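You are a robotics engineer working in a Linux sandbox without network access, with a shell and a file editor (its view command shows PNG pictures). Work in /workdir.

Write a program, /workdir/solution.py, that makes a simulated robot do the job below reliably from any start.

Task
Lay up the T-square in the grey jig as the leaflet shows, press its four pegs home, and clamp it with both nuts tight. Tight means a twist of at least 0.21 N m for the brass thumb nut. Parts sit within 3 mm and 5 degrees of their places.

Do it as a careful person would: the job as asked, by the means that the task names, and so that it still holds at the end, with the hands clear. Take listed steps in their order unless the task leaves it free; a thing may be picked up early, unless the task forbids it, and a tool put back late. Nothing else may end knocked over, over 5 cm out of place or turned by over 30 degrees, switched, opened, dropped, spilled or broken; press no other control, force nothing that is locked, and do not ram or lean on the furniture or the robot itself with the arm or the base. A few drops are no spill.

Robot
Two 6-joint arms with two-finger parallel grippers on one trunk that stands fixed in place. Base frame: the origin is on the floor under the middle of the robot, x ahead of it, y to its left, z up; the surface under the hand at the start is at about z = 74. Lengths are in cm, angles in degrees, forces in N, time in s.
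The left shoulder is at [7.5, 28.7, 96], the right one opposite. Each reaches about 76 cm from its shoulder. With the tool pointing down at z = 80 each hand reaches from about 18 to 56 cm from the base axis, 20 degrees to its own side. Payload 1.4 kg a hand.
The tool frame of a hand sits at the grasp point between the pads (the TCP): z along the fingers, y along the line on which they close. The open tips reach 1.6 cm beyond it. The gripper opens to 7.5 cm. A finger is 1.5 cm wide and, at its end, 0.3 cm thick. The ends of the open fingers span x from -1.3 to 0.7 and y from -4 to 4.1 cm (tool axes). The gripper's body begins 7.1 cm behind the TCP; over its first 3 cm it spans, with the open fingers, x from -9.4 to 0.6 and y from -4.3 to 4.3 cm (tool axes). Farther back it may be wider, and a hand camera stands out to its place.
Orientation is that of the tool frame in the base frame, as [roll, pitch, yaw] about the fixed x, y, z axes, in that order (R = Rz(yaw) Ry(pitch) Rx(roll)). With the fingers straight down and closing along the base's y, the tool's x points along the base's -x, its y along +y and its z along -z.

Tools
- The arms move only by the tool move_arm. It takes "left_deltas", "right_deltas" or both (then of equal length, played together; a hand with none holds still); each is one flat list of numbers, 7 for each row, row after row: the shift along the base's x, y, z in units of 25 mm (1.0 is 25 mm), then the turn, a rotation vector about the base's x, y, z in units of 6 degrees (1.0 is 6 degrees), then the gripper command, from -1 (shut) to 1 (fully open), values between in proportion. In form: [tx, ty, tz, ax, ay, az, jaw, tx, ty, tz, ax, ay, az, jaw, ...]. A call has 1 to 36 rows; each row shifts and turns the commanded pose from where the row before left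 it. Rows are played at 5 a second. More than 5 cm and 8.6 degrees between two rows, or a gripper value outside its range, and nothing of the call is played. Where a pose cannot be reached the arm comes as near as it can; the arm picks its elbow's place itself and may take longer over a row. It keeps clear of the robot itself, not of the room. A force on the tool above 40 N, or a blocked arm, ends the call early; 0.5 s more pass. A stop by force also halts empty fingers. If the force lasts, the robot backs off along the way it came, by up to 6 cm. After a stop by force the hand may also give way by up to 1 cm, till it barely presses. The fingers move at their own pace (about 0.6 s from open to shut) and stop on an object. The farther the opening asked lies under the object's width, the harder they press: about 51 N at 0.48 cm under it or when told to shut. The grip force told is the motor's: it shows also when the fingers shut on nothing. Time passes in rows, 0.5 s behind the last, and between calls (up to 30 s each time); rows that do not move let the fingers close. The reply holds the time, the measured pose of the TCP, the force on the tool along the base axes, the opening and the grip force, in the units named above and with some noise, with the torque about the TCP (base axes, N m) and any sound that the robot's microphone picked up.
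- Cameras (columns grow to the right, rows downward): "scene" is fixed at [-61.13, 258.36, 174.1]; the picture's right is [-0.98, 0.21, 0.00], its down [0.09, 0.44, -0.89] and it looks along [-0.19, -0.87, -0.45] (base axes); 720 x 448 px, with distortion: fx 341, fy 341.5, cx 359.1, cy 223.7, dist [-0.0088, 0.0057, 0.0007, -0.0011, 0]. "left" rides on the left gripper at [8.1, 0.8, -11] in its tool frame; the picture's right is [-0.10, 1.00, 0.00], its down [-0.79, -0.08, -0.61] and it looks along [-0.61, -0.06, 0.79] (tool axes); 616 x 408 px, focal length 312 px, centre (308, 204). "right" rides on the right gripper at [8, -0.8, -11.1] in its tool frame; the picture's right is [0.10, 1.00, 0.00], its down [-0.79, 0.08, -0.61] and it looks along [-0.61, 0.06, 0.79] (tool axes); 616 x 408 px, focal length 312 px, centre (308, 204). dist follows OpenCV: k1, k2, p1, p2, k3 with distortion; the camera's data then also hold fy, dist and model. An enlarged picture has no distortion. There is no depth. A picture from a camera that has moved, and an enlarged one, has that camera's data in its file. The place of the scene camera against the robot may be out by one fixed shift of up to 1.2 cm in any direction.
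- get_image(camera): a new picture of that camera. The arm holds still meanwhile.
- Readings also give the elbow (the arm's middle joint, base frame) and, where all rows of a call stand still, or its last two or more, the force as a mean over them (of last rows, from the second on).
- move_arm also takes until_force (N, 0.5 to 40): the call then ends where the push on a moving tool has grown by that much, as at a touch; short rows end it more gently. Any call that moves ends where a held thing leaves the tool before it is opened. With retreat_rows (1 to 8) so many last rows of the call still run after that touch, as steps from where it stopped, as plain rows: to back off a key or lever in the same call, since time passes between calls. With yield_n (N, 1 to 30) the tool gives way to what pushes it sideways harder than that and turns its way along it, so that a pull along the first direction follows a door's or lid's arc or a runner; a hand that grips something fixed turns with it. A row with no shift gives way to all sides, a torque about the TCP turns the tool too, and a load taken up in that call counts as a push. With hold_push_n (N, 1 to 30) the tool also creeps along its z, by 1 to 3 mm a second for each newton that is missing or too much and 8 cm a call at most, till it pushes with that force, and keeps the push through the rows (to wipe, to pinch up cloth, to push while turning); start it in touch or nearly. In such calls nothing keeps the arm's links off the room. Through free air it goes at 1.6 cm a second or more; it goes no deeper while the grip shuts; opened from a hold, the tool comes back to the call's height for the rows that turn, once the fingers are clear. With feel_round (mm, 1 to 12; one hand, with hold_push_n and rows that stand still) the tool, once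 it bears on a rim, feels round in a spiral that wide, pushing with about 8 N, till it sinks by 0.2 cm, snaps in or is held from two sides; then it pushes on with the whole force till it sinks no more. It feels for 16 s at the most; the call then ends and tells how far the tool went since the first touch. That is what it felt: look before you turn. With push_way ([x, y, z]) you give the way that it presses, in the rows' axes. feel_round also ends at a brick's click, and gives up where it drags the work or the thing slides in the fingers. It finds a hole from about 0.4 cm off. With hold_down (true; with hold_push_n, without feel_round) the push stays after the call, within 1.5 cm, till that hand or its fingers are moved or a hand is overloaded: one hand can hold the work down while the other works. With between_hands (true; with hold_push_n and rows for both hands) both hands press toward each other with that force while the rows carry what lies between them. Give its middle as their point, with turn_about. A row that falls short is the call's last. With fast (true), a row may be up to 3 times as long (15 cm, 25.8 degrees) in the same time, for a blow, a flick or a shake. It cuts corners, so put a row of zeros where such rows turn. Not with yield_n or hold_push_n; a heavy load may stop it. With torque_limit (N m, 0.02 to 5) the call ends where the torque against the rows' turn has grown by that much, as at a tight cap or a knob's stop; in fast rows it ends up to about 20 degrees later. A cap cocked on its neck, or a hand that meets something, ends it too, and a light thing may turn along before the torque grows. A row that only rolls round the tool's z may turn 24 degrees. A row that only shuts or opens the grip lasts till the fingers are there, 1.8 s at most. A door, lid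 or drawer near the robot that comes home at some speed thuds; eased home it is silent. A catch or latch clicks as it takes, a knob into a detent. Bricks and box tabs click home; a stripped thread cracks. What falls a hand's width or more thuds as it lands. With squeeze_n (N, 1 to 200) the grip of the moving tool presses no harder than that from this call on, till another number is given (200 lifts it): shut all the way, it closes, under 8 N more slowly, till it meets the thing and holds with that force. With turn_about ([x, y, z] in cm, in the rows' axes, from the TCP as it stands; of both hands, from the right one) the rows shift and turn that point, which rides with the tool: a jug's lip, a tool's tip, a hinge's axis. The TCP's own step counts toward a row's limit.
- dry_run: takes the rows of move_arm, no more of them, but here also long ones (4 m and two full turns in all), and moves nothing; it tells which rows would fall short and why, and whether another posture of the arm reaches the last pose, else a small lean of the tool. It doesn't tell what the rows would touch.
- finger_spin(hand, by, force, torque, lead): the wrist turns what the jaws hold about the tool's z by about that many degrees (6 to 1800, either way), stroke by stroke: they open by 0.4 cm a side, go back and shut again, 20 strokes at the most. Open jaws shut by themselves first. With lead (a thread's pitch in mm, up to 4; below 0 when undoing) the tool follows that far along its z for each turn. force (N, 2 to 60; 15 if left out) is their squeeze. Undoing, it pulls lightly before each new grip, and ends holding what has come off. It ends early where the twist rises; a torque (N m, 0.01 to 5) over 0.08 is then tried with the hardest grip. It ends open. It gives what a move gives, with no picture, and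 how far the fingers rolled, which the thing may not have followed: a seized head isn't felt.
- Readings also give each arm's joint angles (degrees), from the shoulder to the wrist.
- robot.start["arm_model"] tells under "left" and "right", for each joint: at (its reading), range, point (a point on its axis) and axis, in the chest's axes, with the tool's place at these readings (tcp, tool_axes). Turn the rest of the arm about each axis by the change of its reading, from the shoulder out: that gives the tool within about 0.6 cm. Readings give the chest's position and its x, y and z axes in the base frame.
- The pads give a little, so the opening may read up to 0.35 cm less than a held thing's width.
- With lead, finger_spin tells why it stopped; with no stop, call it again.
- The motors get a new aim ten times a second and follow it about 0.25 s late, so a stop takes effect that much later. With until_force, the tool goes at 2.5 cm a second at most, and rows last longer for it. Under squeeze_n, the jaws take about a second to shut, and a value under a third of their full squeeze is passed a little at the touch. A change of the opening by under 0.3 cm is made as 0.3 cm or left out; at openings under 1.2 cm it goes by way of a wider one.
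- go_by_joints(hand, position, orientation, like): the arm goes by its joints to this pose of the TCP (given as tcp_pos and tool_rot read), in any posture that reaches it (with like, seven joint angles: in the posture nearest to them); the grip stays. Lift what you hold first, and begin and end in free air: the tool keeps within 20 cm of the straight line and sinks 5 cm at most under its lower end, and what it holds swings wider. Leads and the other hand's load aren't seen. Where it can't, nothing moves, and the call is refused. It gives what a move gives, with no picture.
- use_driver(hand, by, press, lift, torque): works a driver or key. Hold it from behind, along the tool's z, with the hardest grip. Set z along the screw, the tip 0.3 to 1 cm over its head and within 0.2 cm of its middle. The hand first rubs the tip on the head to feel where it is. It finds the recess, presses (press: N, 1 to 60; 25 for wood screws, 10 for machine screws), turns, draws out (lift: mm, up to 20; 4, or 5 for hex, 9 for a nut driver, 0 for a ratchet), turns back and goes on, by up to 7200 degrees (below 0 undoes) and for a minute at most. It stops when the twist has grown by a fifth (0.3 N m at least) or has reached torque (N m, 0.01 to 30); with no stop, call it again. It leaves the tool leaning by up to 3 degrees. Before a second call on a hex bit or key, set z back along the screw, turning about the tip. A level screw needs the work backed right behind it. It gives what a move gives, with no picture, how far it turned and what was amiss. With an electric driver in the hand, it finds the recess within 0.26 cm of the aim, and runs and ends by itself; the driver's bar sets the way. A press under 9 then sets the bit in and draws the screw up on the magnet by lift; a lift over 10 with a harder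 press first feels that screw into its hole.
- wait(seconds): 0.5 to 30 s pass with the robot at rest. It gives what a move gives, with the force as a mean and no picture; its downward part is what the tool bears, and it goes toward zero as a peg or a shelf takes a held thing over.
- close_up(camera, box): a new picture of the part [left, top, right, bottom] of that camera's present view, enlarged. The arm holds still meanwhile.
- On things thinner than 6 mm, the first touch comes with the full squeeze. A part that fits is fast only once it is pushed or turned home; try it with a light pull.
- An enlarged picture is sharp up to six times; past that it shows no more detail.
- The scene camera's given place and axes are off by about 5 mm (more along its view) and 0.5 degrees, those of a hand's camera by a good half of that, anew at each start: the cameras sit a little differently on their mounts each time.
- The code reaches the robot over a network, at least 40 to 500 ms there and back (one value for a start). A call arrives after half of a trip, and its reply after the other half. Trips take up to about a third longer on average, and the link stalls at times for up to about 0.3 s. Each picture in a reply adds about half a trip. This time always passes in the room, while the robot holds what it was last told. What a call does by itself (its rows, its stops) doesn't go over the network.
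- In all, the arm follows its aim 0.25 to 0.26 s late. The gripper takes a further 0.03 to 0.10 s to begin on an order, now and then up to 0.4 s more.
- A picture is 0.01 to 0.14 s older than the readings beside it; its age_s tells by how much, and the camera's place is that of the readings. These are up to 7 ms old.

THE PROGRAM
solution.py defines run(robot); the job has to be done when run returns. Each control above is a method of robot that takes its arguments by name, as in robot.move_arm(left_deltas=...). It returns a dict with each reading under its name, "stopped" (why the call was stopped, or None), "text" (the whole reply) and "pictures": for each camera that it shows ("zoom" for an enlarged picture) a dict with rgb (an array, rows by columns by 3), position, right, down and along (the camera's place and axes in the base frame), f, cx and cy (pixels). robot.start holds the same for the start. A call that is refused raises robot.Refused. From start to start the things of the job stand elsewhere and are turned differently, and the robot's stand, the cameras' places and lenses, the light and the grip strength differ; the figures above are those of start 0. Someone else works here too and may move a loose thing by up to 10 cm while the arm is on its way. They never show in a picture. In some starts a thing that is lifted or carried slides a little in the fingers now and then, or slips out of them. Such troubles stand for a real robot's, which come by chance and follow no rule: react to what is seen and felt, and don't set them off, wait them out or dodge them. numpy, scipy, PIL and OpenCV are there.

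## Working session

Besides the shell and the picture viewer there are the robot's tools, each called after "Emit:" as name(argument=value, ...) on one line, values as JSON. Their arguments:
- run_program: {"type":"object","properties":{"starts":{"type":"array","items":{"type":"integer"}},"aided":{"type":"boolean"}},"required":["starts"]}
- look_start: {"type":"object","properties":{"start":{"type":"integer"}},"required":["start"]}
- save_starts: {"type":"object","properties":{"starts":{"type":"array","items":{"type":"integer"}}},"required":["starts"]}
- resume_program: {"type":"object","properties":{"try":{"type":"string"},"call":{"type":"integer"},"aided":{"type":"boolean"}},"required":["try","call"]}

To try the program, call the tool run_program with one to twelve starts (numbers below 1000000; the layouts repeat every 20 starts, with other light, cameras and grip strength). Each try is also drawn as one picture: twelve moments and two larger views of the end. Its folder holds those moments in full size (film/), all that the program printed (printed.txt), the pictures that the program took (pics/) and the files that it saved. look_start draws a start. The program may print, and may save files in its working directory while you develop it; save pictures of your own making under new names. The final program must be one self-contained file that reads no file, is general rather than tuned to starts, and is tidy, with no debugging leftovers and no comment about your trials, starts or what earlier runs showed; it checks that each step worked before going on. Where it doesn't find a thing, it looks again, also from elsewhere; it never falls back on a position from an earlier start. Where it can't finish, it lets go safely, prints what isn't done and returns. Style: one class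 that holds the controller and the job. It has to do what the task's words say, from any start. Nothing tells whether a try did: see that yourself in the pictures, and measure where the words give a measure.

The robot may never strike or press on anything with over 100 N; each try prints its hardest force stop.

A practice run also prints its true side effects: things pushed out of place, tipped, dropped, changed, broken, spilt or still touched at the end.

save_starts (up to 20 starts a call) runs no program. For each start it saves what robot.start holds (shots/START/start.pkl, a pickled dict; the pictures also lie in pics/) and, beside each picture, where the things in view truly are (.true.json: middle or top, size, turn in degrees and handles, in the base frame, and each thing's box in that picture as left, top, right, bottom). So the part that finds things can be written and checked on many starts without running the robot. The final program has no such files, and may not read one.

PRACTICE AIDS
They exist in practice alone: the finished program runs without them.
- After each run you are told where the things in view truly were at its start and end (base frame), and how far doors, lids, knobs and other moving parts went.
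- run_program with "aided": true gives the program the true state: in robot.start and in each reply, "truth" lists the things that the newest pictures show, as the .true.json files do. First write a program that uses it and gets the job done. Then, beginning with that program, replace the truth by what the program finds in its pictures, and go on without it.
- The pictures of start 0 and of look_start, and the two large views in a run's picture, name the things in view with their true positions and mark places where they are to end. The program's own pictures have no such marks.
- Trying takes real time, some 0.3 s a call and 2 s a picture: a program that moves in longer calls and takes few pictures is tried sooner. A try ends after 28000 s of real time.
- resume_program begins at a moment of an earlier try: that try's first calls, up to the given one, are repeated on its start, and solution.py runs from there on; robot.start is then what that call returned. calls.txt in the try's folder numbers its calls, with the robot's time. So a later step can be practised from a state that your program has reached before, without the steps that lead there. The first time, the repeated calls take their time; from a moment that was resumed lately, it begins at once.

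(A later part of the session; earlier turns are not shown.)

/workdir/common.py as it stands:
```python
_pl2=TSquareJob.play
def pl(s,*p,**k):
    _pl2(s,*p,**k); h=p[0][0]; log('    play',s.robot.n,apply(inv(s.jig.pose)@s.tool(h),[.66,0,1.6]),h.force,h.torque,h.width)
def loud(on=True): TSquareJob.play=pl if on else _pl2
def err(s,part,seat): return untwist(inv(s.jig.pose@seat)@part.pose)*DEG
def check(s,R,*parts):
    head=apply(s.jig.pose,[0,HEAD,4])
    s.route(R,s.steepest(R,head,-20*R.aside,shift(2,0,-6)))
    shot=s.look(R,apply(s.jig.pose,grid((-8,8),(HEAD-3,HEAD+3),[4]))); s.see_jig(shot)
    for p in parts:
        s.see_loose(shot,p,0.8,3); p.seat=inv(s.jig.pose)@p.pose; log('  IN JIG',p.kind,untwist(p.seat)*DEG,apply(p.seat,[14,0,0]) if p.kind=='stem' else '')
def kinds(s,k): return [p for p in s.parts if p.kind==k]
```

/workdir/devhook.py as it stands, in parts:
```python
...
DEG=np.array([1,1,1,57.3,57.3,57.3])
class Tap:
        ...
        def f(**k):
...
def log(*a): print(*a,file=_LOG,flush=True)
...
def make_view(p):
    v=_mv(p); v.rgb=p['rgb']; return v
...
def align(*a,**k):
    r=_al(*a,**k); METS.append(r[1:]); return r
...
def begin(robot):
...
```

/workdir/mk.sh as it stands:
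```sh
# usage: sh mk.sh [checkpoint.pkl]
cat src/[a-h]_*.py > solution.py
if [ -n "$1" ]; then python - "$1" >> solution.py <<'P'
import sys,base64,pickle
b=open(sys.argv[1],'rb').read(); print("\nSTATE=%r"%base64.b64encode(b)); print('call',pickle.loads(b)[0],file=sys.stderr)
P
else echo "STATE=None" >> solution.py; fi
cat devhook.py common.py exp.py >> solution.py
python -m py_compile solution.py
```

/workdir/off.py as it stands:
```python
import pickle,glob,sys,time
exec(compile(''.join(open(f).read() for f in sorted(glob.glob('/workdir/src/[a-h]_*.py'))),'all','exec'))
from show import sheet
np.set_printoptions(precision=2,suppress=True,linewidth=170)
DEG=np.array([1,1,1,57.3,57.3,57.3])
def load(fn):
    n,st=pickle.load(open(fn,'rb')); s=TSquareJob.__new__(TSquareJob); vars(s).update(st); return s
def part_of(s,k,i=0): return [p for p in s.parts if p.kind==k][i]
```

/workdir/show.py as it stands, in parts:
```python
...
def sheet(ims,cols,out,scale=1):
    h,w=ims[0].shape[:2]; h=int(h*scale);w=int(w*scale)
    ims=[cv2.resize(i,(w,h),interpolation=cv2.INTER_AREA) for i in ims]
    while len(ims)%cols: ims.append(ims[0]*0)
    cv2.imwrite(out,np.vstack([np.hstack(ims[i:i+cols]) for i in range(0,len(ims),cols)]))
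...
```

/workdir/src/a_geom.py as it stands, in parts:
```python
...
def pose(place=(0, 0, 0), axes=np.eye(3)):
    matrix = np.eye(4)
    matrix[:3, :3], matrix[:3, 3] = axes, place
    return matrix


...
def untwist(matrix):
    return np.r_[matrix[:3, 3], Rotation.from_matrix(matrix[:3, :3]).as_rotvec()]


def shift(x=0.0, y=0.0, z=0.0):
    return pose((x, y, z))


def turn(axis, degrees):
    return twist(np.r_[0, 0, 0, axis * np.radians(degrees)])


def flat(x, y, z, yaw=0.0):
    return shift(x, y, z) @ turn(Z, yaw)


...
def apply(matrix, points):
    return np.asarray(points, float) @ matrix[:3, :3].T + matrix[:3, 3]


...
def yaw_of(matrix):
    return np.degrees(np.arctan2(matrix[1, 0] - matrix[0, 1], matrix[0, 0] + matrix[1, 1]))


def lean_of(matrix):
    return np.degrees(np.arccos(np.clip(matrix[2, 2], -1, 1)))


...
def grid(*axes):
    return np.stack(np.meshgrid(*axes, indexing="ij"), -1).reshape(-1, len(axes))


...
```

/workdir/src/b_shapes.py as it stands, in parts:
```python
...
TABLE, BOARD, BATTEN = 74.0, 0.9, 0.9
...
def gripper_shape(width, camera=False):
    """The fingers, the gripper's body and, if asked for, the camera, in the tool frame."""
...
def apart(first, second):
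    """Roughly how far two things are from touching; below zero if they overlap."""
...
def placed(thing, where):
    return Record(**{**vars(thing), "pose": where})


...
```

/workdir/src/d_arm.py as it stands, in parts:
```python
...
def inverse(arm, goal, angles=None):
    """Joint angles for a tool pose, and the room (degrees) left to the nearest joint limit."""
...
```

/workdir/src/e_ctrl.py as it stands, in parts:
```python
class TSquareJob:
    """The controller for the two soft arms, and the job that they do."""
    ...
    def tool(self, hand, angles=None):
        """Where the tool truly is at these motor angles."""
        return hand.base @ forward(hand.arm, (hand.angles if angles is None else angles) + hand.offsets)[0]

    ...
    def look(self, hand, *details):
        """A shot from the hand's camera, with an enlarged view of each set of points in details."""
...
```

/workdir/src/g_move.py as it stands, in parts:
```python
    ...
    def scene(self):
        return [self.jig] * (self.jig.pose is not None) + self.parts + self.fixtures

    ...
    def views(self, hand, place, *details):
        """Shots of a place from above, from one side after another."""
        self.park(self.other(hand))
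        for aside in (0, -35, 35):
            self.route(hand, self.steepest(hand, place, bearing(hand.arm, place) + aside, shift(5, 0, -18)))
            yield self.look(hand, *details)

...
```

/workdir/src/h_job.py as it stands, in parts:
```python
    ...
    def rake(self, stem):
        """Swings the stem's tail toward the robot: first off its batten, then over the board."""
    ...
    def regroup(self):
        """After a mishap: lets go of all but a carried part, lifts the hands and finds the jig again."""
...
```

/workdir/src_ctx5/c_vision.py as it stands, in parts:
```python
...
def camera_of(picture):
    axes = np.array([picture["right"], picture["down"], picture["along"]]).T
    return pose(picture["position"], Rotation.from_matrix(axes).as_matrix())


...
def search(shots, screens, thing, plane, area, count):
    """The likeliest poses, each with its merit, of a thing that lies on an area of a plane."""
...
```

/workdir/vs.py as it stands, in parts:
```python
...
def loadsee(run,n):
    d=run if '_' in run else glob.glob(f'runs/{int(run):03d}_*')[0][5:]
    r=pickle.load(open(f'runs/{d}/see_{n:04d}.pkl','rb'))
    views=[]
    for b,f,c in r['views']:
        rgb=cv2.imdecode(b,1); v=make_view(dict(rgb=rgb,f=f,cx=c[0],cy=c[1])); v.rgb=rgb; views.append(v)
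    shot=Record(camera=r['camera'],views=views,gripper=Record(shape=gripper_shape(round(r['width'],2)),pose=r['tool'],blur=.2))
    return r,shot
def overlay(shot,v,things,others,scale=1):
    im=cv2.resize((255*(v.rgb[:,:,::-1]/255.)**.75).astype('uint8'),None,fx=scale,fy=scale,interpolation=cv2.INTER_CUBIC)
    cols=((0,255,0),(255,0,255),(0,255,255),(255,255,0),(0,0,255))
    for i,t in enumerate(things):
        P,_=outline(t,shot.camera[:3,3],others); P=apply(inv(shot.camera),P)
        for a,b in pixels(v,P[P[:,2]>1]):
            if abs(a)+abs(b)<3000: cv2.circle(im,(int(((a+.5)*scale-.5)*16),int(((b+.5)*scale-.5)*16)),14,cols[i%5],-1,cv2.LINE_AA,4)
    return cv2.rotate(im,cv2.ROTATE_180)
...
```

View /workdir/v/b.png

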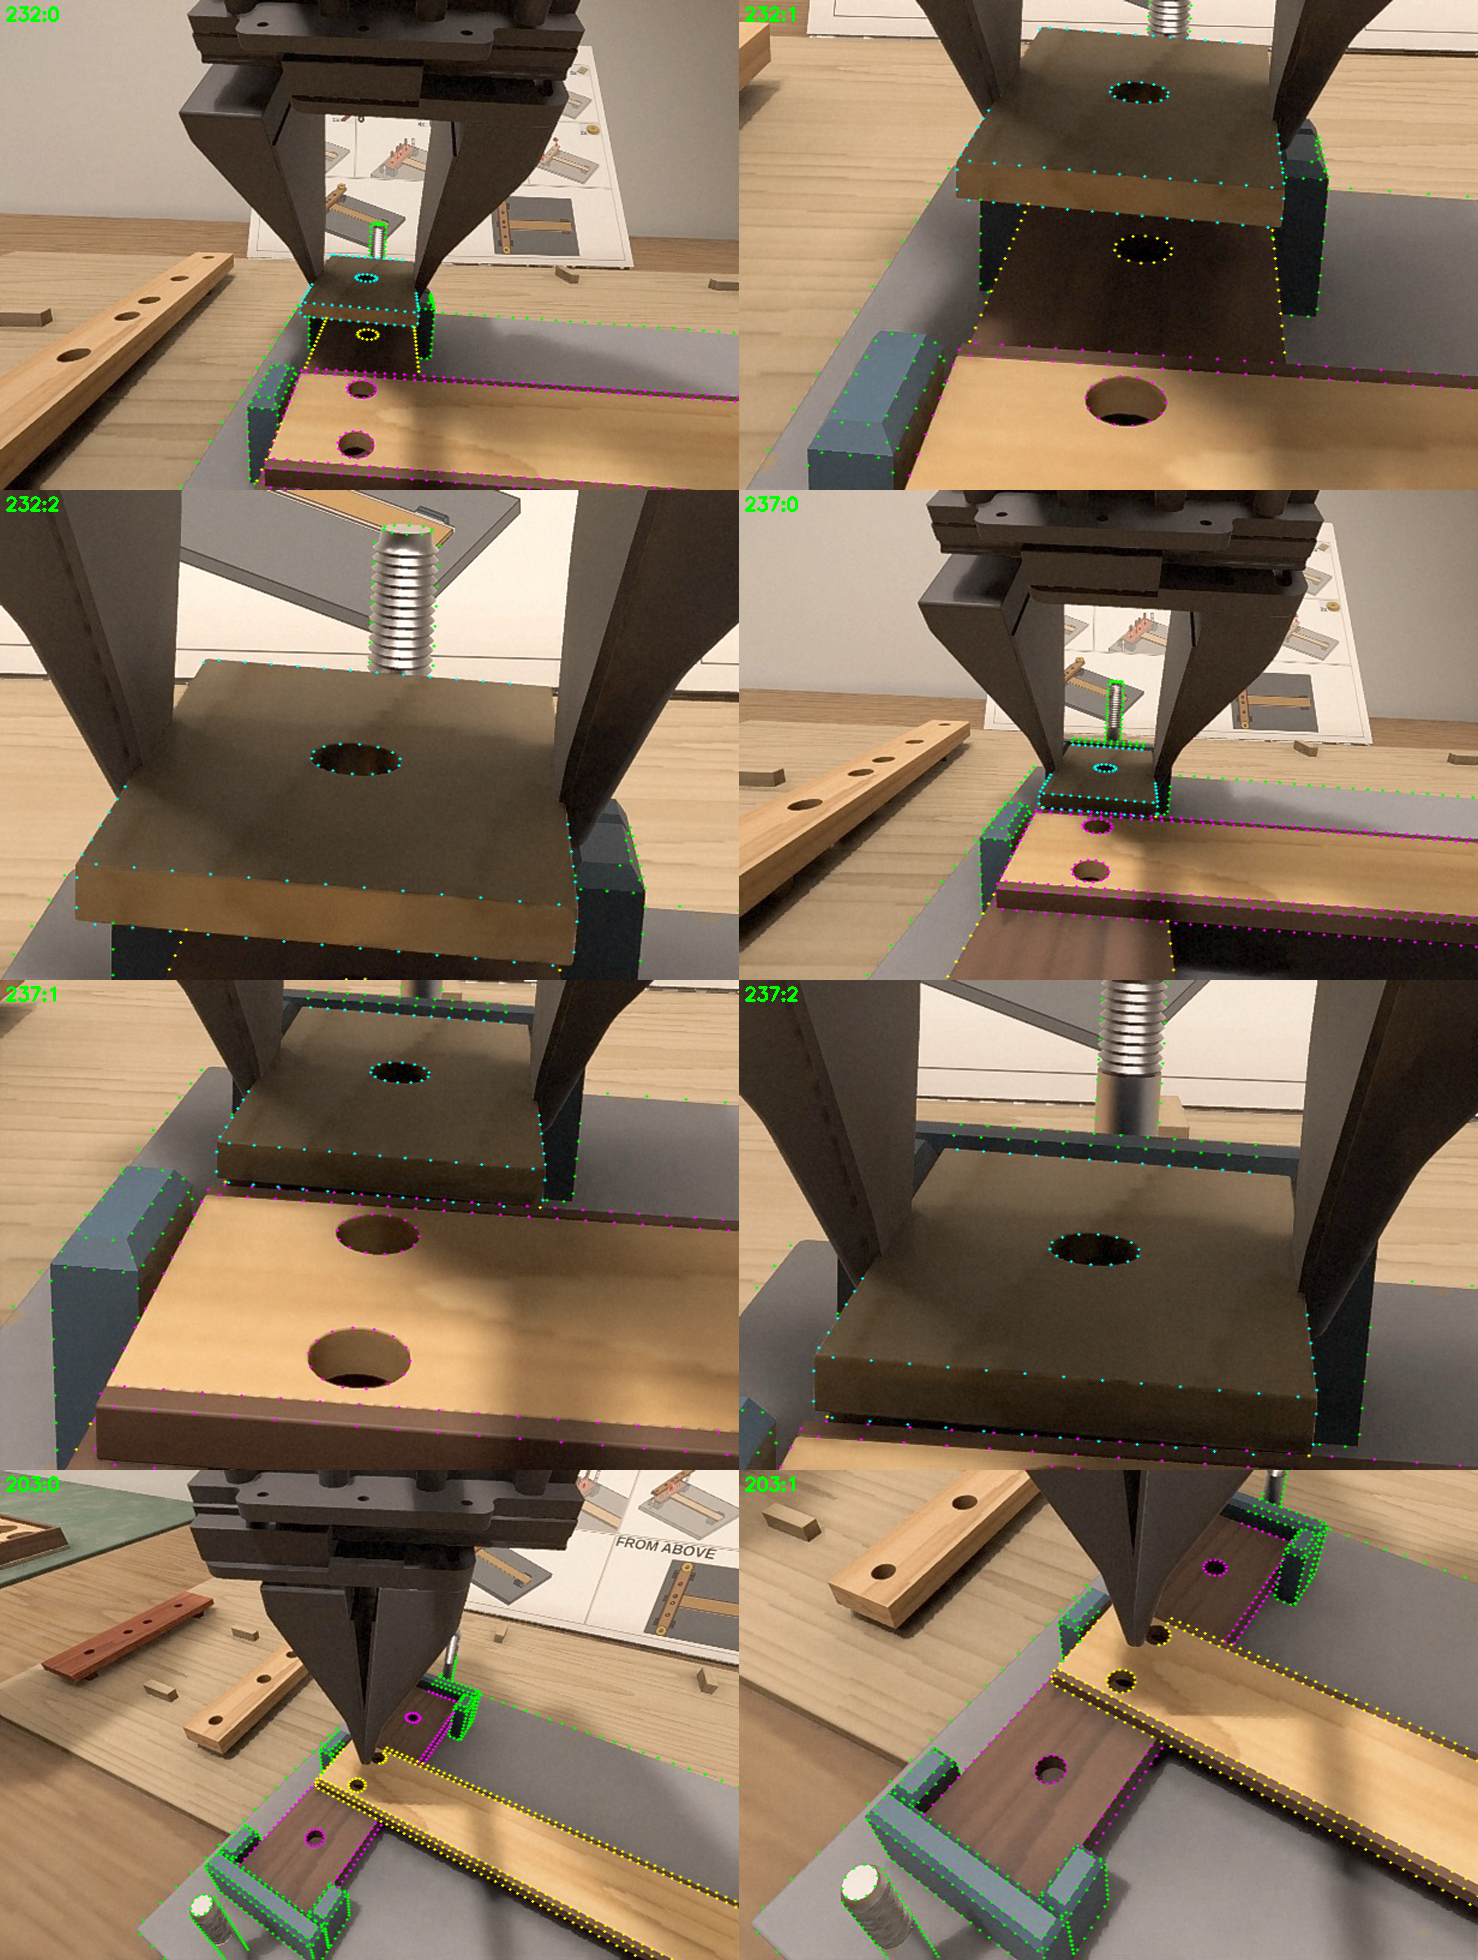

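View /workdir/v/c.png

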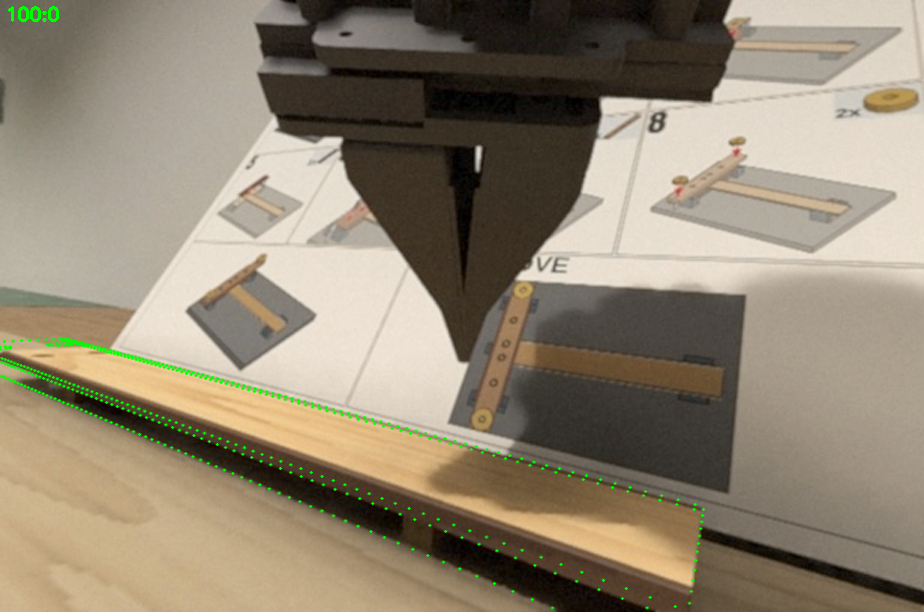

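```bash
cd /workdir && cat runs/048_start22/pics/147_right.json; cat > re_.py <<'E'
# rebuild shots from a run's pics
from vs import *
import json,os
def pic(run,name):
    p=json.load(open(f'runs/{run}/pics/{name}.json')); p['rgb']=cv2.imread(f'runs/{run}/pics/{name}.png')[:,:,::-1]
    if 'f' not in p: p['f']=p.get('focal_px',p.get('focal'))
    return p
def mk(run,s,name,width=0.0):
    side=name.split('_')[1]; hand=s.hands[side=='right']
    st=pickle.load(open(f'runs/{run}/ck_00.pkl','rb'))[1]; h0=st['hands'][side=='right']
    nominal=inv(h0.reading)@camera_of(pic(run,'000_'+side))
    p=pic(run,name); reading=camera_of(p)@inv(nominal)
    ang=inverse(hand.arm,reading)[0]; tool=s.tool(hand,ang)
    v=make_view(p); v.rgb=np.ascontiguousarray(p['rgb'])
    return Record(camera=tool@hand.mount,views=[v],hand=hand,angles=ang,gripper=Record(shape=gripper_shape(width),pose=tool,blur=.2))
def names(run,lo,hi,side=''):
    return [os.path.basename(f)[:-4] for f in sorted(glob.glob(f'runs/{run}/pics/*.png'),key=lambda f:int(os.path.basename(f).split('_')[0])) if lo<=int(os.path.basename(f).split('_')[0])<=hi and ('left' in f or 'right' in f) and side in f]
E
cat > t20.py <<'E'
from re_ import *
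run='048_start22'; s=load(f'runs/{run}/ck_04.pkl'); stem=part_of(s,'stem')
print(stem.pose[:3,3],yaw_of(stem.pose),lean_of(stem.pose),s.floor)
shots=[mk(run,s,n) for n in ('147_right','151_right','154_right')]
others=[t for t in s.scene() if t is not stem]; middle=stem.pose[:3,3]
area=np.outer((1,1),(-1,1))*(12+14)
ims=[]
for k in (1,2,3):
  for plane in [stem.pose]+[flat(*middle[:2],s.floor+l) for l in (0,BATTEN)]:
    merit,where=search(shots[:k],others,stem,plane,area,1)[0]
    shot=shots[k-1]
    move,met,_=align([shot],[placed(stem,where)],others+[shot.gripper],where,(1,1,.2,.3,.3,3),(6,5,4,3,3,2,2,1.5,1.5,1))
    print(k,round(merit,2),where[:3,3],round(yaw_of(where),1),round(met,2),(move@where)[:3,3])
  ims.append(overlay(shot,shot.views[0],[placed(stem,where),placed(stem,move@where),s.jig],others))
sheet(ims,2,'v/a.png',1)
E
python t20.py
```

```text
{"position": [45.53, -13.56, 98.24], "right": [-0.3465, 0.9376, 0.0284], "down": [0.483, 0.1523, 0.8622], "along": [0.8041, 0.3125, -0.5056], "f": 312.4, "cx": 308.0, "cy": 204.0, "age_s": 0.084}[67.55 -8.82 76.15] 70.9335580381241 2.9372824553747083 74.9
1 0.61 [69.7  -9.62 76.22] 89.4 0.38 [69.7  -9.45 76.48]
1 0.48 [79.5  -2.72 74.9 ] -88.9 0.35 [78.82 -2.51 74.83]
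1 0.51 [69.75 -9.47 75.8 ] 87.0 0.32 [69.66 -9.26 76.5 ]
2 0.57 [69.7  -9.62 76.22] 89.4 0.31 [68.61 -9.9  76.81]
2 0.47 [ 69.75 -18.02  74.9 ] -96.0 0.39 [ 69.77 -18.82  75.04]
2 0.51 [69.   -9.47 75.8 ] 92.1 0.31 [69.24 -9.47 75.95]
3 0.58 [69.7  -9.62 76.22] 89.4 0.42 [69.56 -9.68 76.55]
3 0.47 [ 69.75 -18.02  74.9 ] -96.0 0.3 [ 69.88 -16.73  75.55]
3 0.46 [ 68.85 -17.42  75.8 ] -97.1 0.39 [ 68.97 -17.16  76.71]
```

View /workdir/v/a.png

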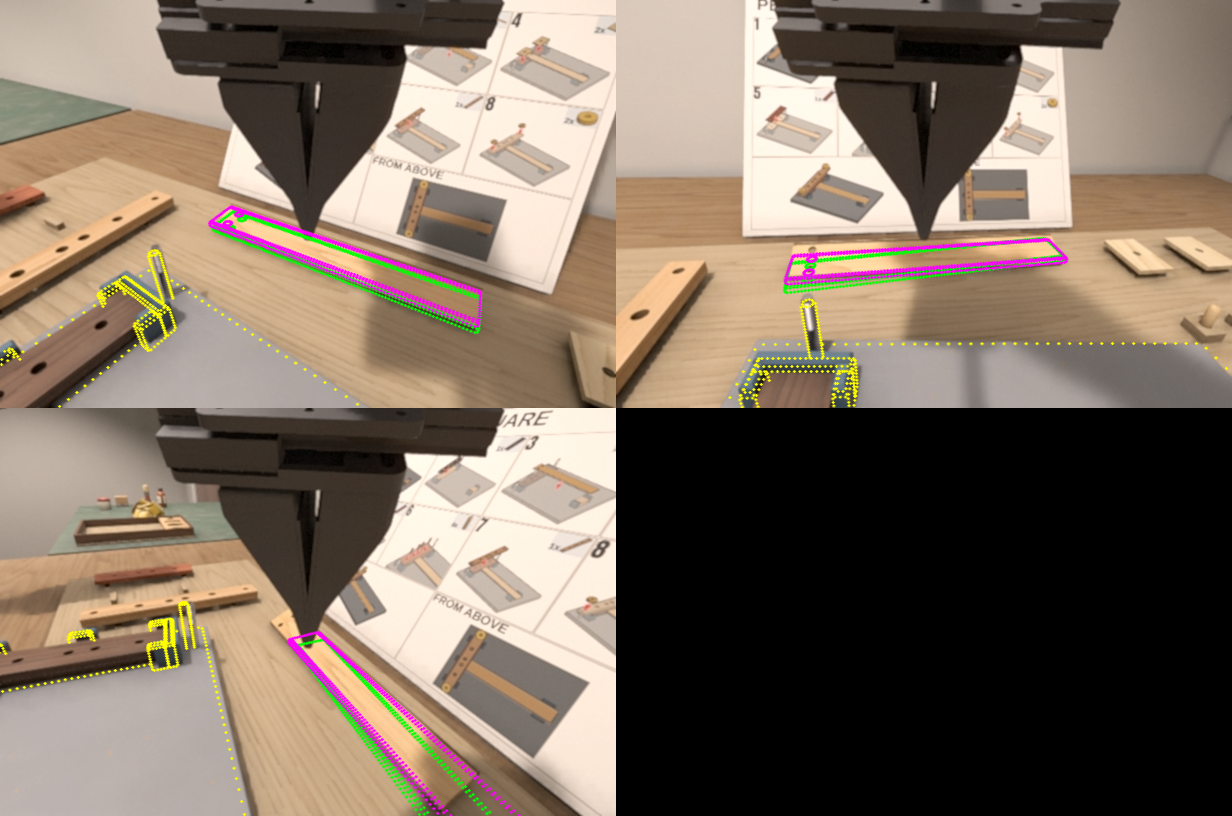

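```bash
cd /workdir && cat > t21.py <<'E'
from re_ import *
ims=[]
for run,n in (('048_start22',117),('048_start28',100),('048_start21',88),('048_start23',106)):
    r,shot=loadsee(run,n); f=r['fits'][0]
    scene=[Record(kind=k,shape=shp(k),pose=p) for k,p in f['scene']]; stem=scene[f['things'][0]]
    others=scene+[shot.gripper]
    print(run,stem.pose[:3,3],yaw_of(stem.pose),'cam',apply(inv(stem.pose),shot.camera[:3,3]))
    res=[]
    for dx,dy,dz,roll in grid([-1,0,1],[-1,-.5,0,.5,1],[-.4,0,.4],[0]):
        m0=stem.pose@shift(dx,dy,dz)@turn(X,roll)@inv(stem.pose)
        m,met,_=align([shot],[stem],others,stem.pose,(1,1,.5,1.5,1.5,3),(7,6,5,4,4,3,3,2,2,1.5,1,1),m0)
        res.append((met,m,(dx,dy,dz)))
    res.sort(key=lambda x:-x[0])
    for met,m,d in res[:3]+res[10:11]: print('  ',round(met,2),np.array(d),untwist(inv(stem.pose)@m@stem.pose)*DEG)
    ims.append(overlay(shot,shot.views[0],[placed(stem,res[0][1]@stem.pose),stem],[shot.gripper],1.2))
sheet(ims,2,'v/a.png',1)
E
python t21.py
```

```text
048_start22 [70.95 -9.6  75.8 ] 86.96680818949996 cam [-13.75   9.07   3.6 ]
   0.72 [0. 0. 0.] [ 0.29  0.39 -0.13 11.43  0.25 -0.2 ]
   0.71 [ 0.  -1.  -0.4] [ 0.29  0.35 -0.15 11.38  0.28 -0.34]
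   0.71 [ 0.  -0.5 -0.4] [ 0.29  0.33 -0.16 11.36  0.33 -0.49]
   0.67 [ 0. -1.  0.] [ 0.31 -1.44  0.17 -2.29  0.05  0.16]
048_start28 [69.9  -7.95 75.8 ] 89.01308602925289 cam [-13.61   9.01   5.01]
   0.73 [ 1.  -1.   0.4] [ 0.82 -1.44  0.1  -1.56 -0.67  0.67]
   0.73 [ 1.  -0.5  0.4] [ 0.82 -1.43  0.1  -1.51 -0.65  0.64]
   0.72 [ 0.  -1.   0.4] [ 0.1  -1.27  0.17 -1.13 -0.81  0.91]
   0.58 [-1.  -0.5  0.4] [-1.13 -0.65  0.47  1.17 -0.37  0.27]
048_start21 [70.65 -6.9  75.8 ] 89.01308602925289 cam [-13.85   9.43   3.88]
   0.8 [ 0.   0.  -0.4] [ 0.22  0.94 -0.23 13.56  0.04  0.7 ]
   0.77 [ 1.   0.  -0.4] [ 1.03  0.97 -0.22 13.55 -0.03  0.95]
   0.77 [ 0.  -0.5  0. ] [ 0.25 -0.62  0.16 -1.67 -0.49  1.45]
   0.74 [1.  0.  0.4] [ 1.11 -0.7   0.13 -1.95 -0.52  1.54]
048_start23 [71.1  -7.35 75.8 ] 89.01308602925289 cam [-13.62   9.65   3.54]
   0.79 [0.  0.5 0.4] [ 0.21 -0.53  0.29 -1.35 -0.37  0.8 ]
   0.79 [ 1.   0.  -0.4] [ 0.96  1.59  0.14 11.48 -0.25  0.96]
   0.79 [1. 1. 0.] [ 0.96  1.54  0.12 11.43 -0.23  0.88]
   0.79 [0.  0.5 0. ] [ 0.2   1.5   0.11 11.42 -0.13  0.49]
```

View /workdir/v/a.png

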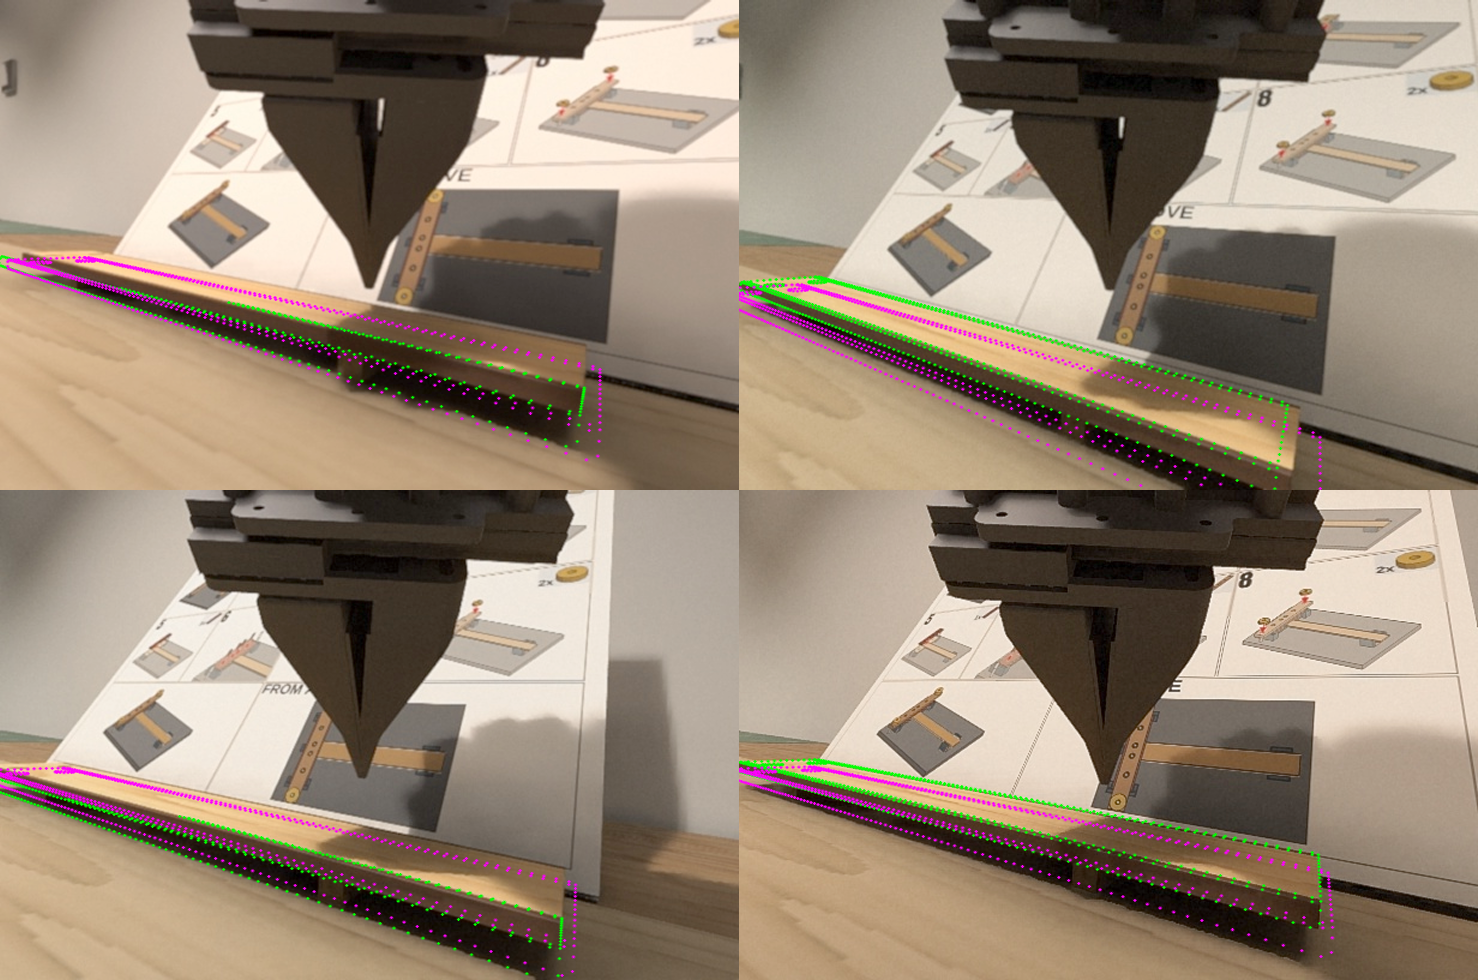

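```bash
cd /workdir && sed -n '/STEP 8 /,/STEP 19 /p' runs/048_start21/log.txt | cut -c1-150 | grep -vE "jig 0\.[7-9]|checkpoint|see .* (peg|nut|bar) 0\.[7-9]" | head -100; sed -n '/STEP 19 /,$p' runs/048_start21/log.txt | grep -v checkpoint| cut -c1-130 | awk '!/sw/ || NR%4==0 || NR>62' | head -120
```

```text
## STEP 8 set peg 1 in cpu 44 real 14:52:37 rss 195
  grip peg 0.88 right [-0.25  0.    2.  ] 38 at [ 57.6 -28.   74.9] 0
  pick calls 324-337 20s
  line_up calls 337-360 33s 0.8394481156386832
  off_seat peg [0.04 1.14] [-0.03 -0.03  1.14 -0.5   0.17  0.1 ]
  off_seat peg [0.04 0.48] [-0.    0.04  0.48  0.3  -0.07  0.11]
   [snd] 367 ['heard: snap']
  drive calls 364-370 10s
  IN peg [ 4.78 11.48  2.85] 15.0 
## STEP 9 press peg 1 home cpu 49 real 14:55:06 rss 195
   see [372] r peg 0.67/6 [-0.    0.    0.06 -0.05 -0.02 -0.11]
  height peg 0.06 2.85 snap
## STEP 10 set peg 2 in cpu 50 real 14:55:09 rss 195
  grip peg 0.9 right [-0.25  0.    2.  ] 26 at [ 57.6 -32.6  74.9] 0
  pick calls 374-386 19s
  line_up calls 386-428 70s 1.092054286934211
  off_seat peg [0.07 1.12] [-0.07 -0.03  1.12 -0.08  0.59 -0.  ]
  off_seat peg [0.12 0.69] [-0.09  0.07  0.69  0.29 -0.18  0.1 ]
   [snd] 435 ['heard: snap']
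  drive calls 432-438 10s
  IN peg [ 1.08 11.5   2.85] 15.0 
## STEP 11 press peg 2 home cpu 58 real 15:01:14 rss 195
  height peg 0.09 2.85 snap
## STEP 12 set peg 3 in cpu 59 real 15:01:16 rss 195
  grip peg 0.93 right [-0.25  0.    2.  ] 22 at [ 57.6 -37.   74.9] 0
   see [444] r peg 0.69/6 [ 0.21  0.15  0.11 -0.1  -0.03  0.03]
  pick calls 440-460 41s
  line_up calls 460-498 64s 1.084924143175473
  off_seat peg [0.11 1.19] [-0.11 -0.03  1.19 -0.04  0.01  0.27]
  off_seat peg [0.08 0.5 ] [-0.07  0.02  0.5   0.07  0.04 -0.04]
   [snd] 505 ['heard: snap']
  drive calls 502-508 10s
  IN peg [-1.02 11.5   2.85] 15.0 
## STEP 13 press peg 3 home cpu 67 real 15:06:30 rss 195
  height peg 0.13 2.85 snap
## STEP 14 set peg 4 in cpu 68 real 15:06:33 rss 195
  grip peg 0.96 right [-0.25  0.    2.  ] 18 at [ 57.6 -41.4  74.9] 0
  pick calls 512-525 22s
  line_up calls 525-540 22s 1.2215263306903283
  off_seat peg [0.04 1.15] [-0.02 -0.03  1.15 -0.74 -0.13  0.09]
  off_seat peg [0.09 0.6 ] [ 0.08 -0.04  0.6   0.16 -0.28 -0.1 ]
   [snd] 548 ['heard: snap']
  drive calls 544-551 12s
  IN peg [-4.72 11.52  2.85] -0.0 
## STEP 15 press peg 4 home cpu 73 real 15:10:56 rss 195
   see [553] r peg 0.68/6 [-0.   -0.01 -0.02  0.07 -0.01 -0.03]
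  height peg -0.02 2.85 snap
## STEP 16 lay the bar cpu 74 real 15:10:59 rss 195
  grip bar 0.53 left [-3.    0.    0.25] 14 at [57.3  16.05 75.8 ] -1
  pick calls 555-567 18s
  line_up calls 567-588 32s 1.249032284722296
  off_seat bar [0.16 1.77] [-0.12  0.08  1.63  0.03  0.81  0.16]
  off_seat bar [0.12 0.18] [ 0.06  0.07  0.08  0.06 -0.53  0.18]
  off_seat bar [0.1  0.01] [ 0.07  0.05  0.01 -0.   -0.01  0.11]
  IN bar [ 0.07 11.55  4.65] 0.11 
## STEP 17 set the far nut on cpu 77 real 15:14:00 rss 195
  grip nut 0.92 right [-0.3  0.   0.5] 38 at [ 49.05 -29.25  74.9 ] 0
   see [617] r nut 0.69/6 [-0.11  0.    0.07  0.01 -0.31 -0.01]
  pick calls 604-617 21s
   see [627] r jig 0.68/6 [-0.05  0.12 -0.    0.08 -0.08  0.22]
  line_up calls 617-632 26s 0.6612089934893024
  off_seat nut [0.02 0.03] [-0.01 -0.02  0.03  0.12 -0.27  0.34]
  off_seat nut [0.01 0.02] [-0.01 -0.01  0.02 -0.   -0.01  4.82]
  IN nut [ 9.8  11.5   6.55] 30.0 
## STEP 18 set the near nut on cpu 82 real 15:16:38 rss 195
  grip nut 1.0 right [-0.3  0.   0.5] 2 at [ 49.05 -37.35  74.9 ] 0
  pick calls 641-654 26s
  line_up calls 654-667 25s 0.9860347590914873
  off_seat nut [0.05 0.1 ] [-0.05 -0.01  0.1   0.53  0.2  -0.23]
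  off_seat nut [0.01 0.01] [ 0.   -0.01  0.01  0.   -0.   -1.04]
  IN nut [-9.8  11.5   6.55] 150.0 
## STEP 19 run the far nut down cpu 86 real 15:19:14 rss 195
## STEP 19 run the far nut down cpu 86 real 15:19:14 rss 195
   see [682] l nut 0.87/2 [-0.15  0.27 -0.43  0.14  0.18  5.88]
   sw 692 88 90.0 88.0 2.95 [ 0.19  0.34 -0.3 ] [-4.   2.1  0.1] 0.08
   sw 716 440 90.0 87.9 2.75 [ 0.2   0.42 -0.56] [-3.   0.5 -1.3] 0.09
   see [721] l nut 0.87/2 [ 0.01 -0.34  0.01  0.01  0.07  1.86]
   sw 736 703 90.0 87.8 2.75 [ 0.08  0.58 -0.33] [-5.2  2.3  0. ] 0.07
   see [758] l nut 0.88/2 [ 0.01 -0.04 -0.03 -0.03  0.03  1.34]
   sw 779 1320 90.0 87.9 2.75 [ 0.16  0.48 -0.32] [-3.5  1.5 -0.3] 0.06
   see [796] l nut 0.89/2 [-0.02 -0.03  0.03  0.13  0.12  1.37]
   sw 799 1584 90.0 88.0 2.75 [ 0.15  0.48 -0.33] [-4.   1.4  0.1] 0.07
   sw 823 1937 75.0 73.4 2.75 [ 0.17  0.43 -0.26] [-4.1  1.9  0.5] 0.09
## STEP 20 run the near nut down snug cpu 90 real 15:43:20 rss 195
   see [830] l nut 0.87/2 [ 0.22 -0.27  0.14 -0.02 -0.28 -1.05]
   sw 838 179 180.0 178.6 2.75 [ 0.06 -0.15 -0.22] [-1.7  2.2  0.3] 0.07
   sw 858 894 180.0 178.5 2.75 [ 0.07  0.05 -0.09] [-1.2  0.3  0.2] 0.05
   see [863] l nut 0.88/2 [ 0.02  0.12 -0.01  0.05 -0.44 -7.77]
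   sw 875 1431 180.0 178.5 2.75 [ 0.05 -0.08 -0.2 ] [-1.4  0.6 -0.6] 0.06
   see [895] l nut 0.87/2 [-0.01  0.03  0.01  0.04 -0.38 -8.16]
   [stop] 897 stopped in row 12 (left hand): the torque grew by the amount asked; the commanded pose is now the measured one
## STEP 21 make the far nut snug cpu 92 real 15:56:02 rss 195
   see [905] l nut 0.82/2 [ 0.18  0.2  -0.21  0.29  0.22 -8.33]
   [stop] 914 stopped in row 3 (left hand): the torque grew by the amount asked; the commanded pose is now the measured one
## STEP 22 tighten the far nut cpu 95 real 15:57:19 rss 195
   see [922] l nut 0.90/2 [-0.09 -0.11  0.02  0.15  0.14  0.96]
   sw 927 2114 4.2 3.2 2.86 [ 0.15  0.08 -0.12] [ 4.6 -2.2  0.6] 0.17
   sw 931 2114 16.2 14.6 2.86 [ 0.13  0.07 -0.16] [ 3.9 -3.   0. ] 0.27
   sw 934 2114 25.2 23.8 2.84 [ 0.17  0.05 -0.19] [ 3.6 -2.7  0.7] 0.26
   sw 935 2114 28.2 27.0 2.82 [ 0.22  0.02 -0.18] [ 3.2 -2.1 -0.6] 0.19
   sw 936 2114 31.2 30.1 2.77 [ 0.18  0.04 -0.17] [ 2.1 -1.7 -0.2] 0.07
   sw 937 2114 34.2 34.0 2.73 [ 0.11  0.14 -0.21] [ 4.7 -1.9 -0.4] -0.03
   sw 938 2114 37.2 36.1 2.71 [ 0.11  0.12 -0.2 ] [ 3.4 -2.8 -0.5] 0.2
   sw 939 2114 38.2 36.9 2.68 [ 0.1   0.13 -0.18] [ 0.6 -0.6 -3.2] 0.22
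   sw 940 2114 40.2 38.6 2.68 [ 0.11  0.11 -0.2 ] [ 4.1 -3.2 -1.1] 0.28
   sw 941 2114 43.2 41.4 2.68 [ 0.12  0.12 -0.16] [ 1.5 -0.5 -2. ] 0.3
   sw 942 2114 46.2 44.2 2.68 [ 0.13  0.12 -0.16] [ 2.2 -1.9 -3.5] 0.31
   sw 943 2114 49.2 47.2 2.68 [ 0.11  0.13 -0.21] [-0.7 -0.3 -3.1] 0.34
   sw 944 2114 52.2 50.3 2.68 [ 0.08  0.15 -0.25] [-2.1 -0.3 -3.6] 0.3
   sw 945 2114 55.2 53.1 2.68 [ 0.05  0.15 -0.37] [-3.1  1.4 -0.6] 0.3
   sw 946 2114 58.2 56.0 2.68 [ 0.07  0.14 -0.16] [-2.   0.8 -3.7] 0.34
   sw 947 2114 61.2 58.7 2.68 [ 0.08  0.17 -0.35] [-3.1  1.5 -0.3] 0.39
   sw 948 2114 64.2 61.8 2.68 [ 0.08  0.17 -0.36] [-3.1  0.7  0. ] 0.34
   sw 949 2114 67.2 64.8 2.68 [ 0.08  0.16 -0.36] [-4.3  0.3 -0.5] 0.39
   sw 950 2114 70.2 67.7 2.68 [ 0.09  0.15 -0.36] [-4.7  1.2 -1.3] 0.42
   sw 951 2114 73.2 70.7 2.68 [ 0.09  0.18 -0.39] [-4.3  1.1 -0.8] 0.45
   see [956] l jig 0.75/2 [-0.    0.02  0.13 -0.02  0.65  0.26]
   see [956] l nut 0.90/2 [ 0.01 -0.    0.   -0.09  0.08  5.75]
  height nut 0.0 5.8 snap
## STEP 23 tighten the near nut cpu 98 real 16:01:07 rss 195
   see [960] l nut 0.85/2 [ 0.08  0.02 -0.04 -0.1   0.07  7.95]
   sw 963 2221 0.8 -0.1 2.88 [-0.02 -0.03 -0.05] [ 1.7 -1.8  0.7] 0.22
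   sw 964 2221 1.8 0.1 2.88 [-0.03  0.07 -0.02] [ 1.2 -0.5 -0.3] 0.39
   sw 965 2221 2.8 0.4 2.88 [-0.04 -0.06 -0.03] [ 1.  -1.4  0.9] 0.46
   see [970] l jig 0.71/6 [ 0.07  0.09 -0.19  0.23 -0.02 -0.59]
   see [970] l nut 0.83/2 [ 0.02  0.03  0.1  -0.19  0.11  9.25]
  height nut 0.1 5.8 snap
## STEP 24 slide the jig back cpu 100 real 16:01:52 rss 195
   see [973] l jig 0.77/2 [-0.06 -0.08  0.06 -0.4   0.15  0.33]
   see [977] r jig 0.71/6 [-0.15 -0.09 -0.06  0.29  0.25  0.11]
   see [985] l jig 0.75/2 [-0.12 -0.06  0.14 -0.23 -0.41 -0.22]
  slide_jig calls 970-985 31s
  jig [53.97 -6.87 74.96] -0.5 goal [54.09 -6.8  74.9 ] -0.2
## STEP 25 take the hands away cpu 102 real 16:02:55 rss 195
## END 993 1856.1 102.077818267
```

```bash
cd /workdir && ls runs/048_start28/film; python - <<'E'
import cv2,glob,numpy as np
fs=sorted(glob.glob('runs/048_start28/film/*.png')+glob.glob('runs/048_start28/film/*.jpg'))
print([(f,cv2.imread(f).shape) for f in fs][:3])
E
sed -n '95,135p' runs/048_start28/calls.txt | head -3; ls runs/048_start28/pics | tail -22
```

```text
00_0s.png
01_20s.png
02_34s.png
03_65s.png
04_85s.png
05_98s.png
06_116s.png
07_130s.png
08_158s.png
09_186s.png
10_208s.png
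11_245s.png
[('runs/048_start28/film/00_0s.png', (400, 640, 3)), ('runs/048_start28/film/01_20s.png', (400, 640, 3)), ('runs/048_start28/film/02_34s.png', (400, 640, 3))]
95 144.2 s close_up
96 148.3 s move_arm
97 149.2 s go_by_joints
103_zoom.json
103_zoom.png
106_left.json
106_left.png
107_zoom.json
107_zoom.png
108_zoom.json
108_zoom.png
112_left.json
112_left.png
113_zoom.json
113_zoom.png
114_zoom.json
114_zoom.png
120_right.json
120_right.png
161_left.json
161_left.png
165_right.json
165_right.png
174_left.json
174_left.png
```

```bash
cd /workdir && python - <<'E'
import cv2,numpy as np
ims=[cv2.imread(f'runs/048_start28/film/{n}.png') for n in ('08_158s','09_186s')]
ims=[cv2.resize(i[20:200,0:260],None,fx=3,fy=3,interpolation=cv2.INTER_CUBIC) for i in ims]
cv2.imwrite('v/a.png',np.hstack(ims))
E
cat > t22.py <<'E'
from re_ import *
run='048_start28'
s=load(f'runs/{run}/ck_04.pkl'); h=s.hands[1]
print(h.angles,h.aim,h.force,h.torque,s.tool(h)[:3,3],apply(s.tool(h),[.66,0,1.6]),'cam',(s.tool(h)@h.mount)[:3,3],180-lean_of(s.tool(h)),'jig',s.jig.pose[:3,3],yaw_of(s.jig.pose))
print(h.arm.limits.T,h.offsets)
for t in s.scene(): print(t.kind,round(apart(Record(shape=gripper_shape(0.,True),pose=s.tool(h)),t),2),end='; ')
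print(apply(inv(s.jig.pose),(s.tool(h)@h.mount)[:3,3]))
E
python t22.py
```

```text
[15.93 81.57 20.21 66.44 92.53  3.72] [15.95 83.22 19.41 68.19 92.49  3.7 ] [-0.6 -0.5  1.9] [ 0.01  0.   -0.03] [ 56.99 -17.21  76.41] [ 56.6  -17.37  74.73] cam [ 47.24 -18.98  86.34] 9.292263704675719 jig [45.61 -7.62 75.03] -7.488540001513387
[[-148.  -88.   18.  -88.    2. -118.]
 [ 173.  118.  175.   88.  178.  118.]] [-1.11 -0.34  0.92  2.84  1.53  1.03]
jig 0.12; stem 5.11; bar 24.15; dark cheek 11.56; red cheek 39.53; filler 6.79; filler 14.89; nut 6.94; nut 14.89; peg 11.39; peg 15.79; peg 6.79; peg 20.19; socket 10.84; socket 15.24; socket 6.24; socket 19.64; [  3.14 -11.05  11.3 ]
```

View /workdir/v/a.png

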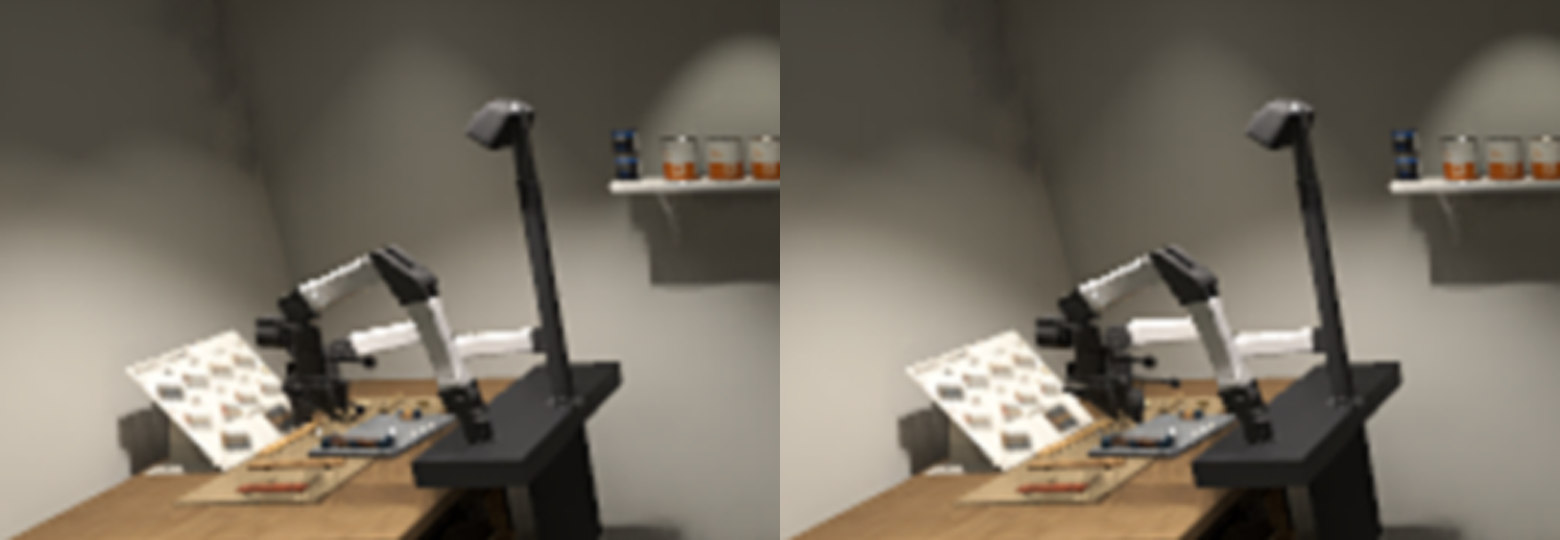

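```bash
cd /workdir && cp exp.py exp_full.py && cat > exp.py <<'E'
_p=TSquareJob.play
def pl2(s,*p,**k):
    h=p[0][0]
    if len(p[0][1]): log('    aims',np.array(p[0][1])[[0,len(p[0][1])//2,-1]].round(1).tolist())
    try: return _p(s,*p,**k)
    finally: log('    play',s.robot.n,h.angles,apply(s.tool(h),[.66,0,1.6]),round(180-lean_of(s.tool(h))),h.force,s.reply.get('right_joint angles'))
TSquareJob.play=pl2
_an=TSquareJob.anchor
def an(s,h,aim):
    log('    anchor from',h.angles,s.reply.get('right_joint angles')); _an(s,h,aim); log('    anchor',s.robot.n,h.angles)
TSquareJob.anchor=an
def run(robot):
    s=begin(robot)
    try: s.rake(kinds(s,'stem')[0])
    except RuntimeError as e: log(e)
    s.look(s.hands[1])
    try: s.regroup()
    except RuntimeError as e: log(e)
    s.look(s.hands[1])
E
sh mk.sh runs/048_start28/ck_03.pkl
```

```text
call 95
```

Emit:
resume_program(try="048_start28", call=95)

```text
start 28: the program ran to its end; ended at 174 s after 15 calls; force stops 0; side effects: ts jig was pushed out of place; picture: runs/049_start28/film.png
truly, at the start (base frame, cm): dark head cheek middle [54.5, 24.0, 76.3], turned -90.0 degrees; long stem middle [70.9, -6.5, 76.0], turned -90.0 degrees; red head cheek middle [54.5, 32.0, 76.1], turned -90.0 degrees; clamping bar middle [57.5, 16.2, 76.4], turned -90.0 degrees; filler block middle [67.5, -29.0, 76.0], turned -90.0 degrees; filler block middle [67.5, -37.0, 76.0], turned -90.0 degrees; brass thumb nut middle [49.5, -29.0, 75.6], turned -90.0 degrees; brass thumb nut middle [49.5, -37.0, 75.6], turned -90.0 degrees; birch peg middle [58.0, -32.0, 76.3], turned -90.0 degrees; birch peg middle [58.0, -36.5, 76.3], turned -90.0 degrees; birch peg middle [58.0, -41.0, 76.3], turned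 -90.0 degrees; squaring jig middle [54.3, -6.5, 78.4], turned -90.0 degrees; square board middle [58.5, -5.0, 74.9], turned -90.0 degrees
truly, at the end (base frame, cm): dark head cheek middle [47.7, 4.5, 78.0], turned -96.0 degrees; long stem middle [71.7, -6.2, 76.0], turned -90.0 degrees; red head cheek middle [54.5, 32.0, 76.1], turned -90.0 degrees; clamping bar middle [57.5, 16.2, 76.4], turned -90.0 degrees; filler block middle [67.5, -29.0, 76.0], turned -90.0 degrees; brass thumb nut middle [49.5, -29.0, 75.6], turned -90.0 degrees; brass thumb nut middle [49.5, -37.0, 75.6], turned -90.0 degrees; birch peg middle [58.0, -32.0, 76.3], turned -90.0 degrees; birch peg middle [58.0, -36.5, 76.3], turned -90.0 degrees; birch peg middle [58.0, -41.0, 76.3], turned -90.0 degrees; square board middle [58.5, -5.0, 74.9], turned -90.0 degrees; squaring jig middle [46.5, -6.9, 78.4], turned -96.0 degrees; square leaflet middle [85.9, -6.2, 87.3], turned -90.0 degrees
```

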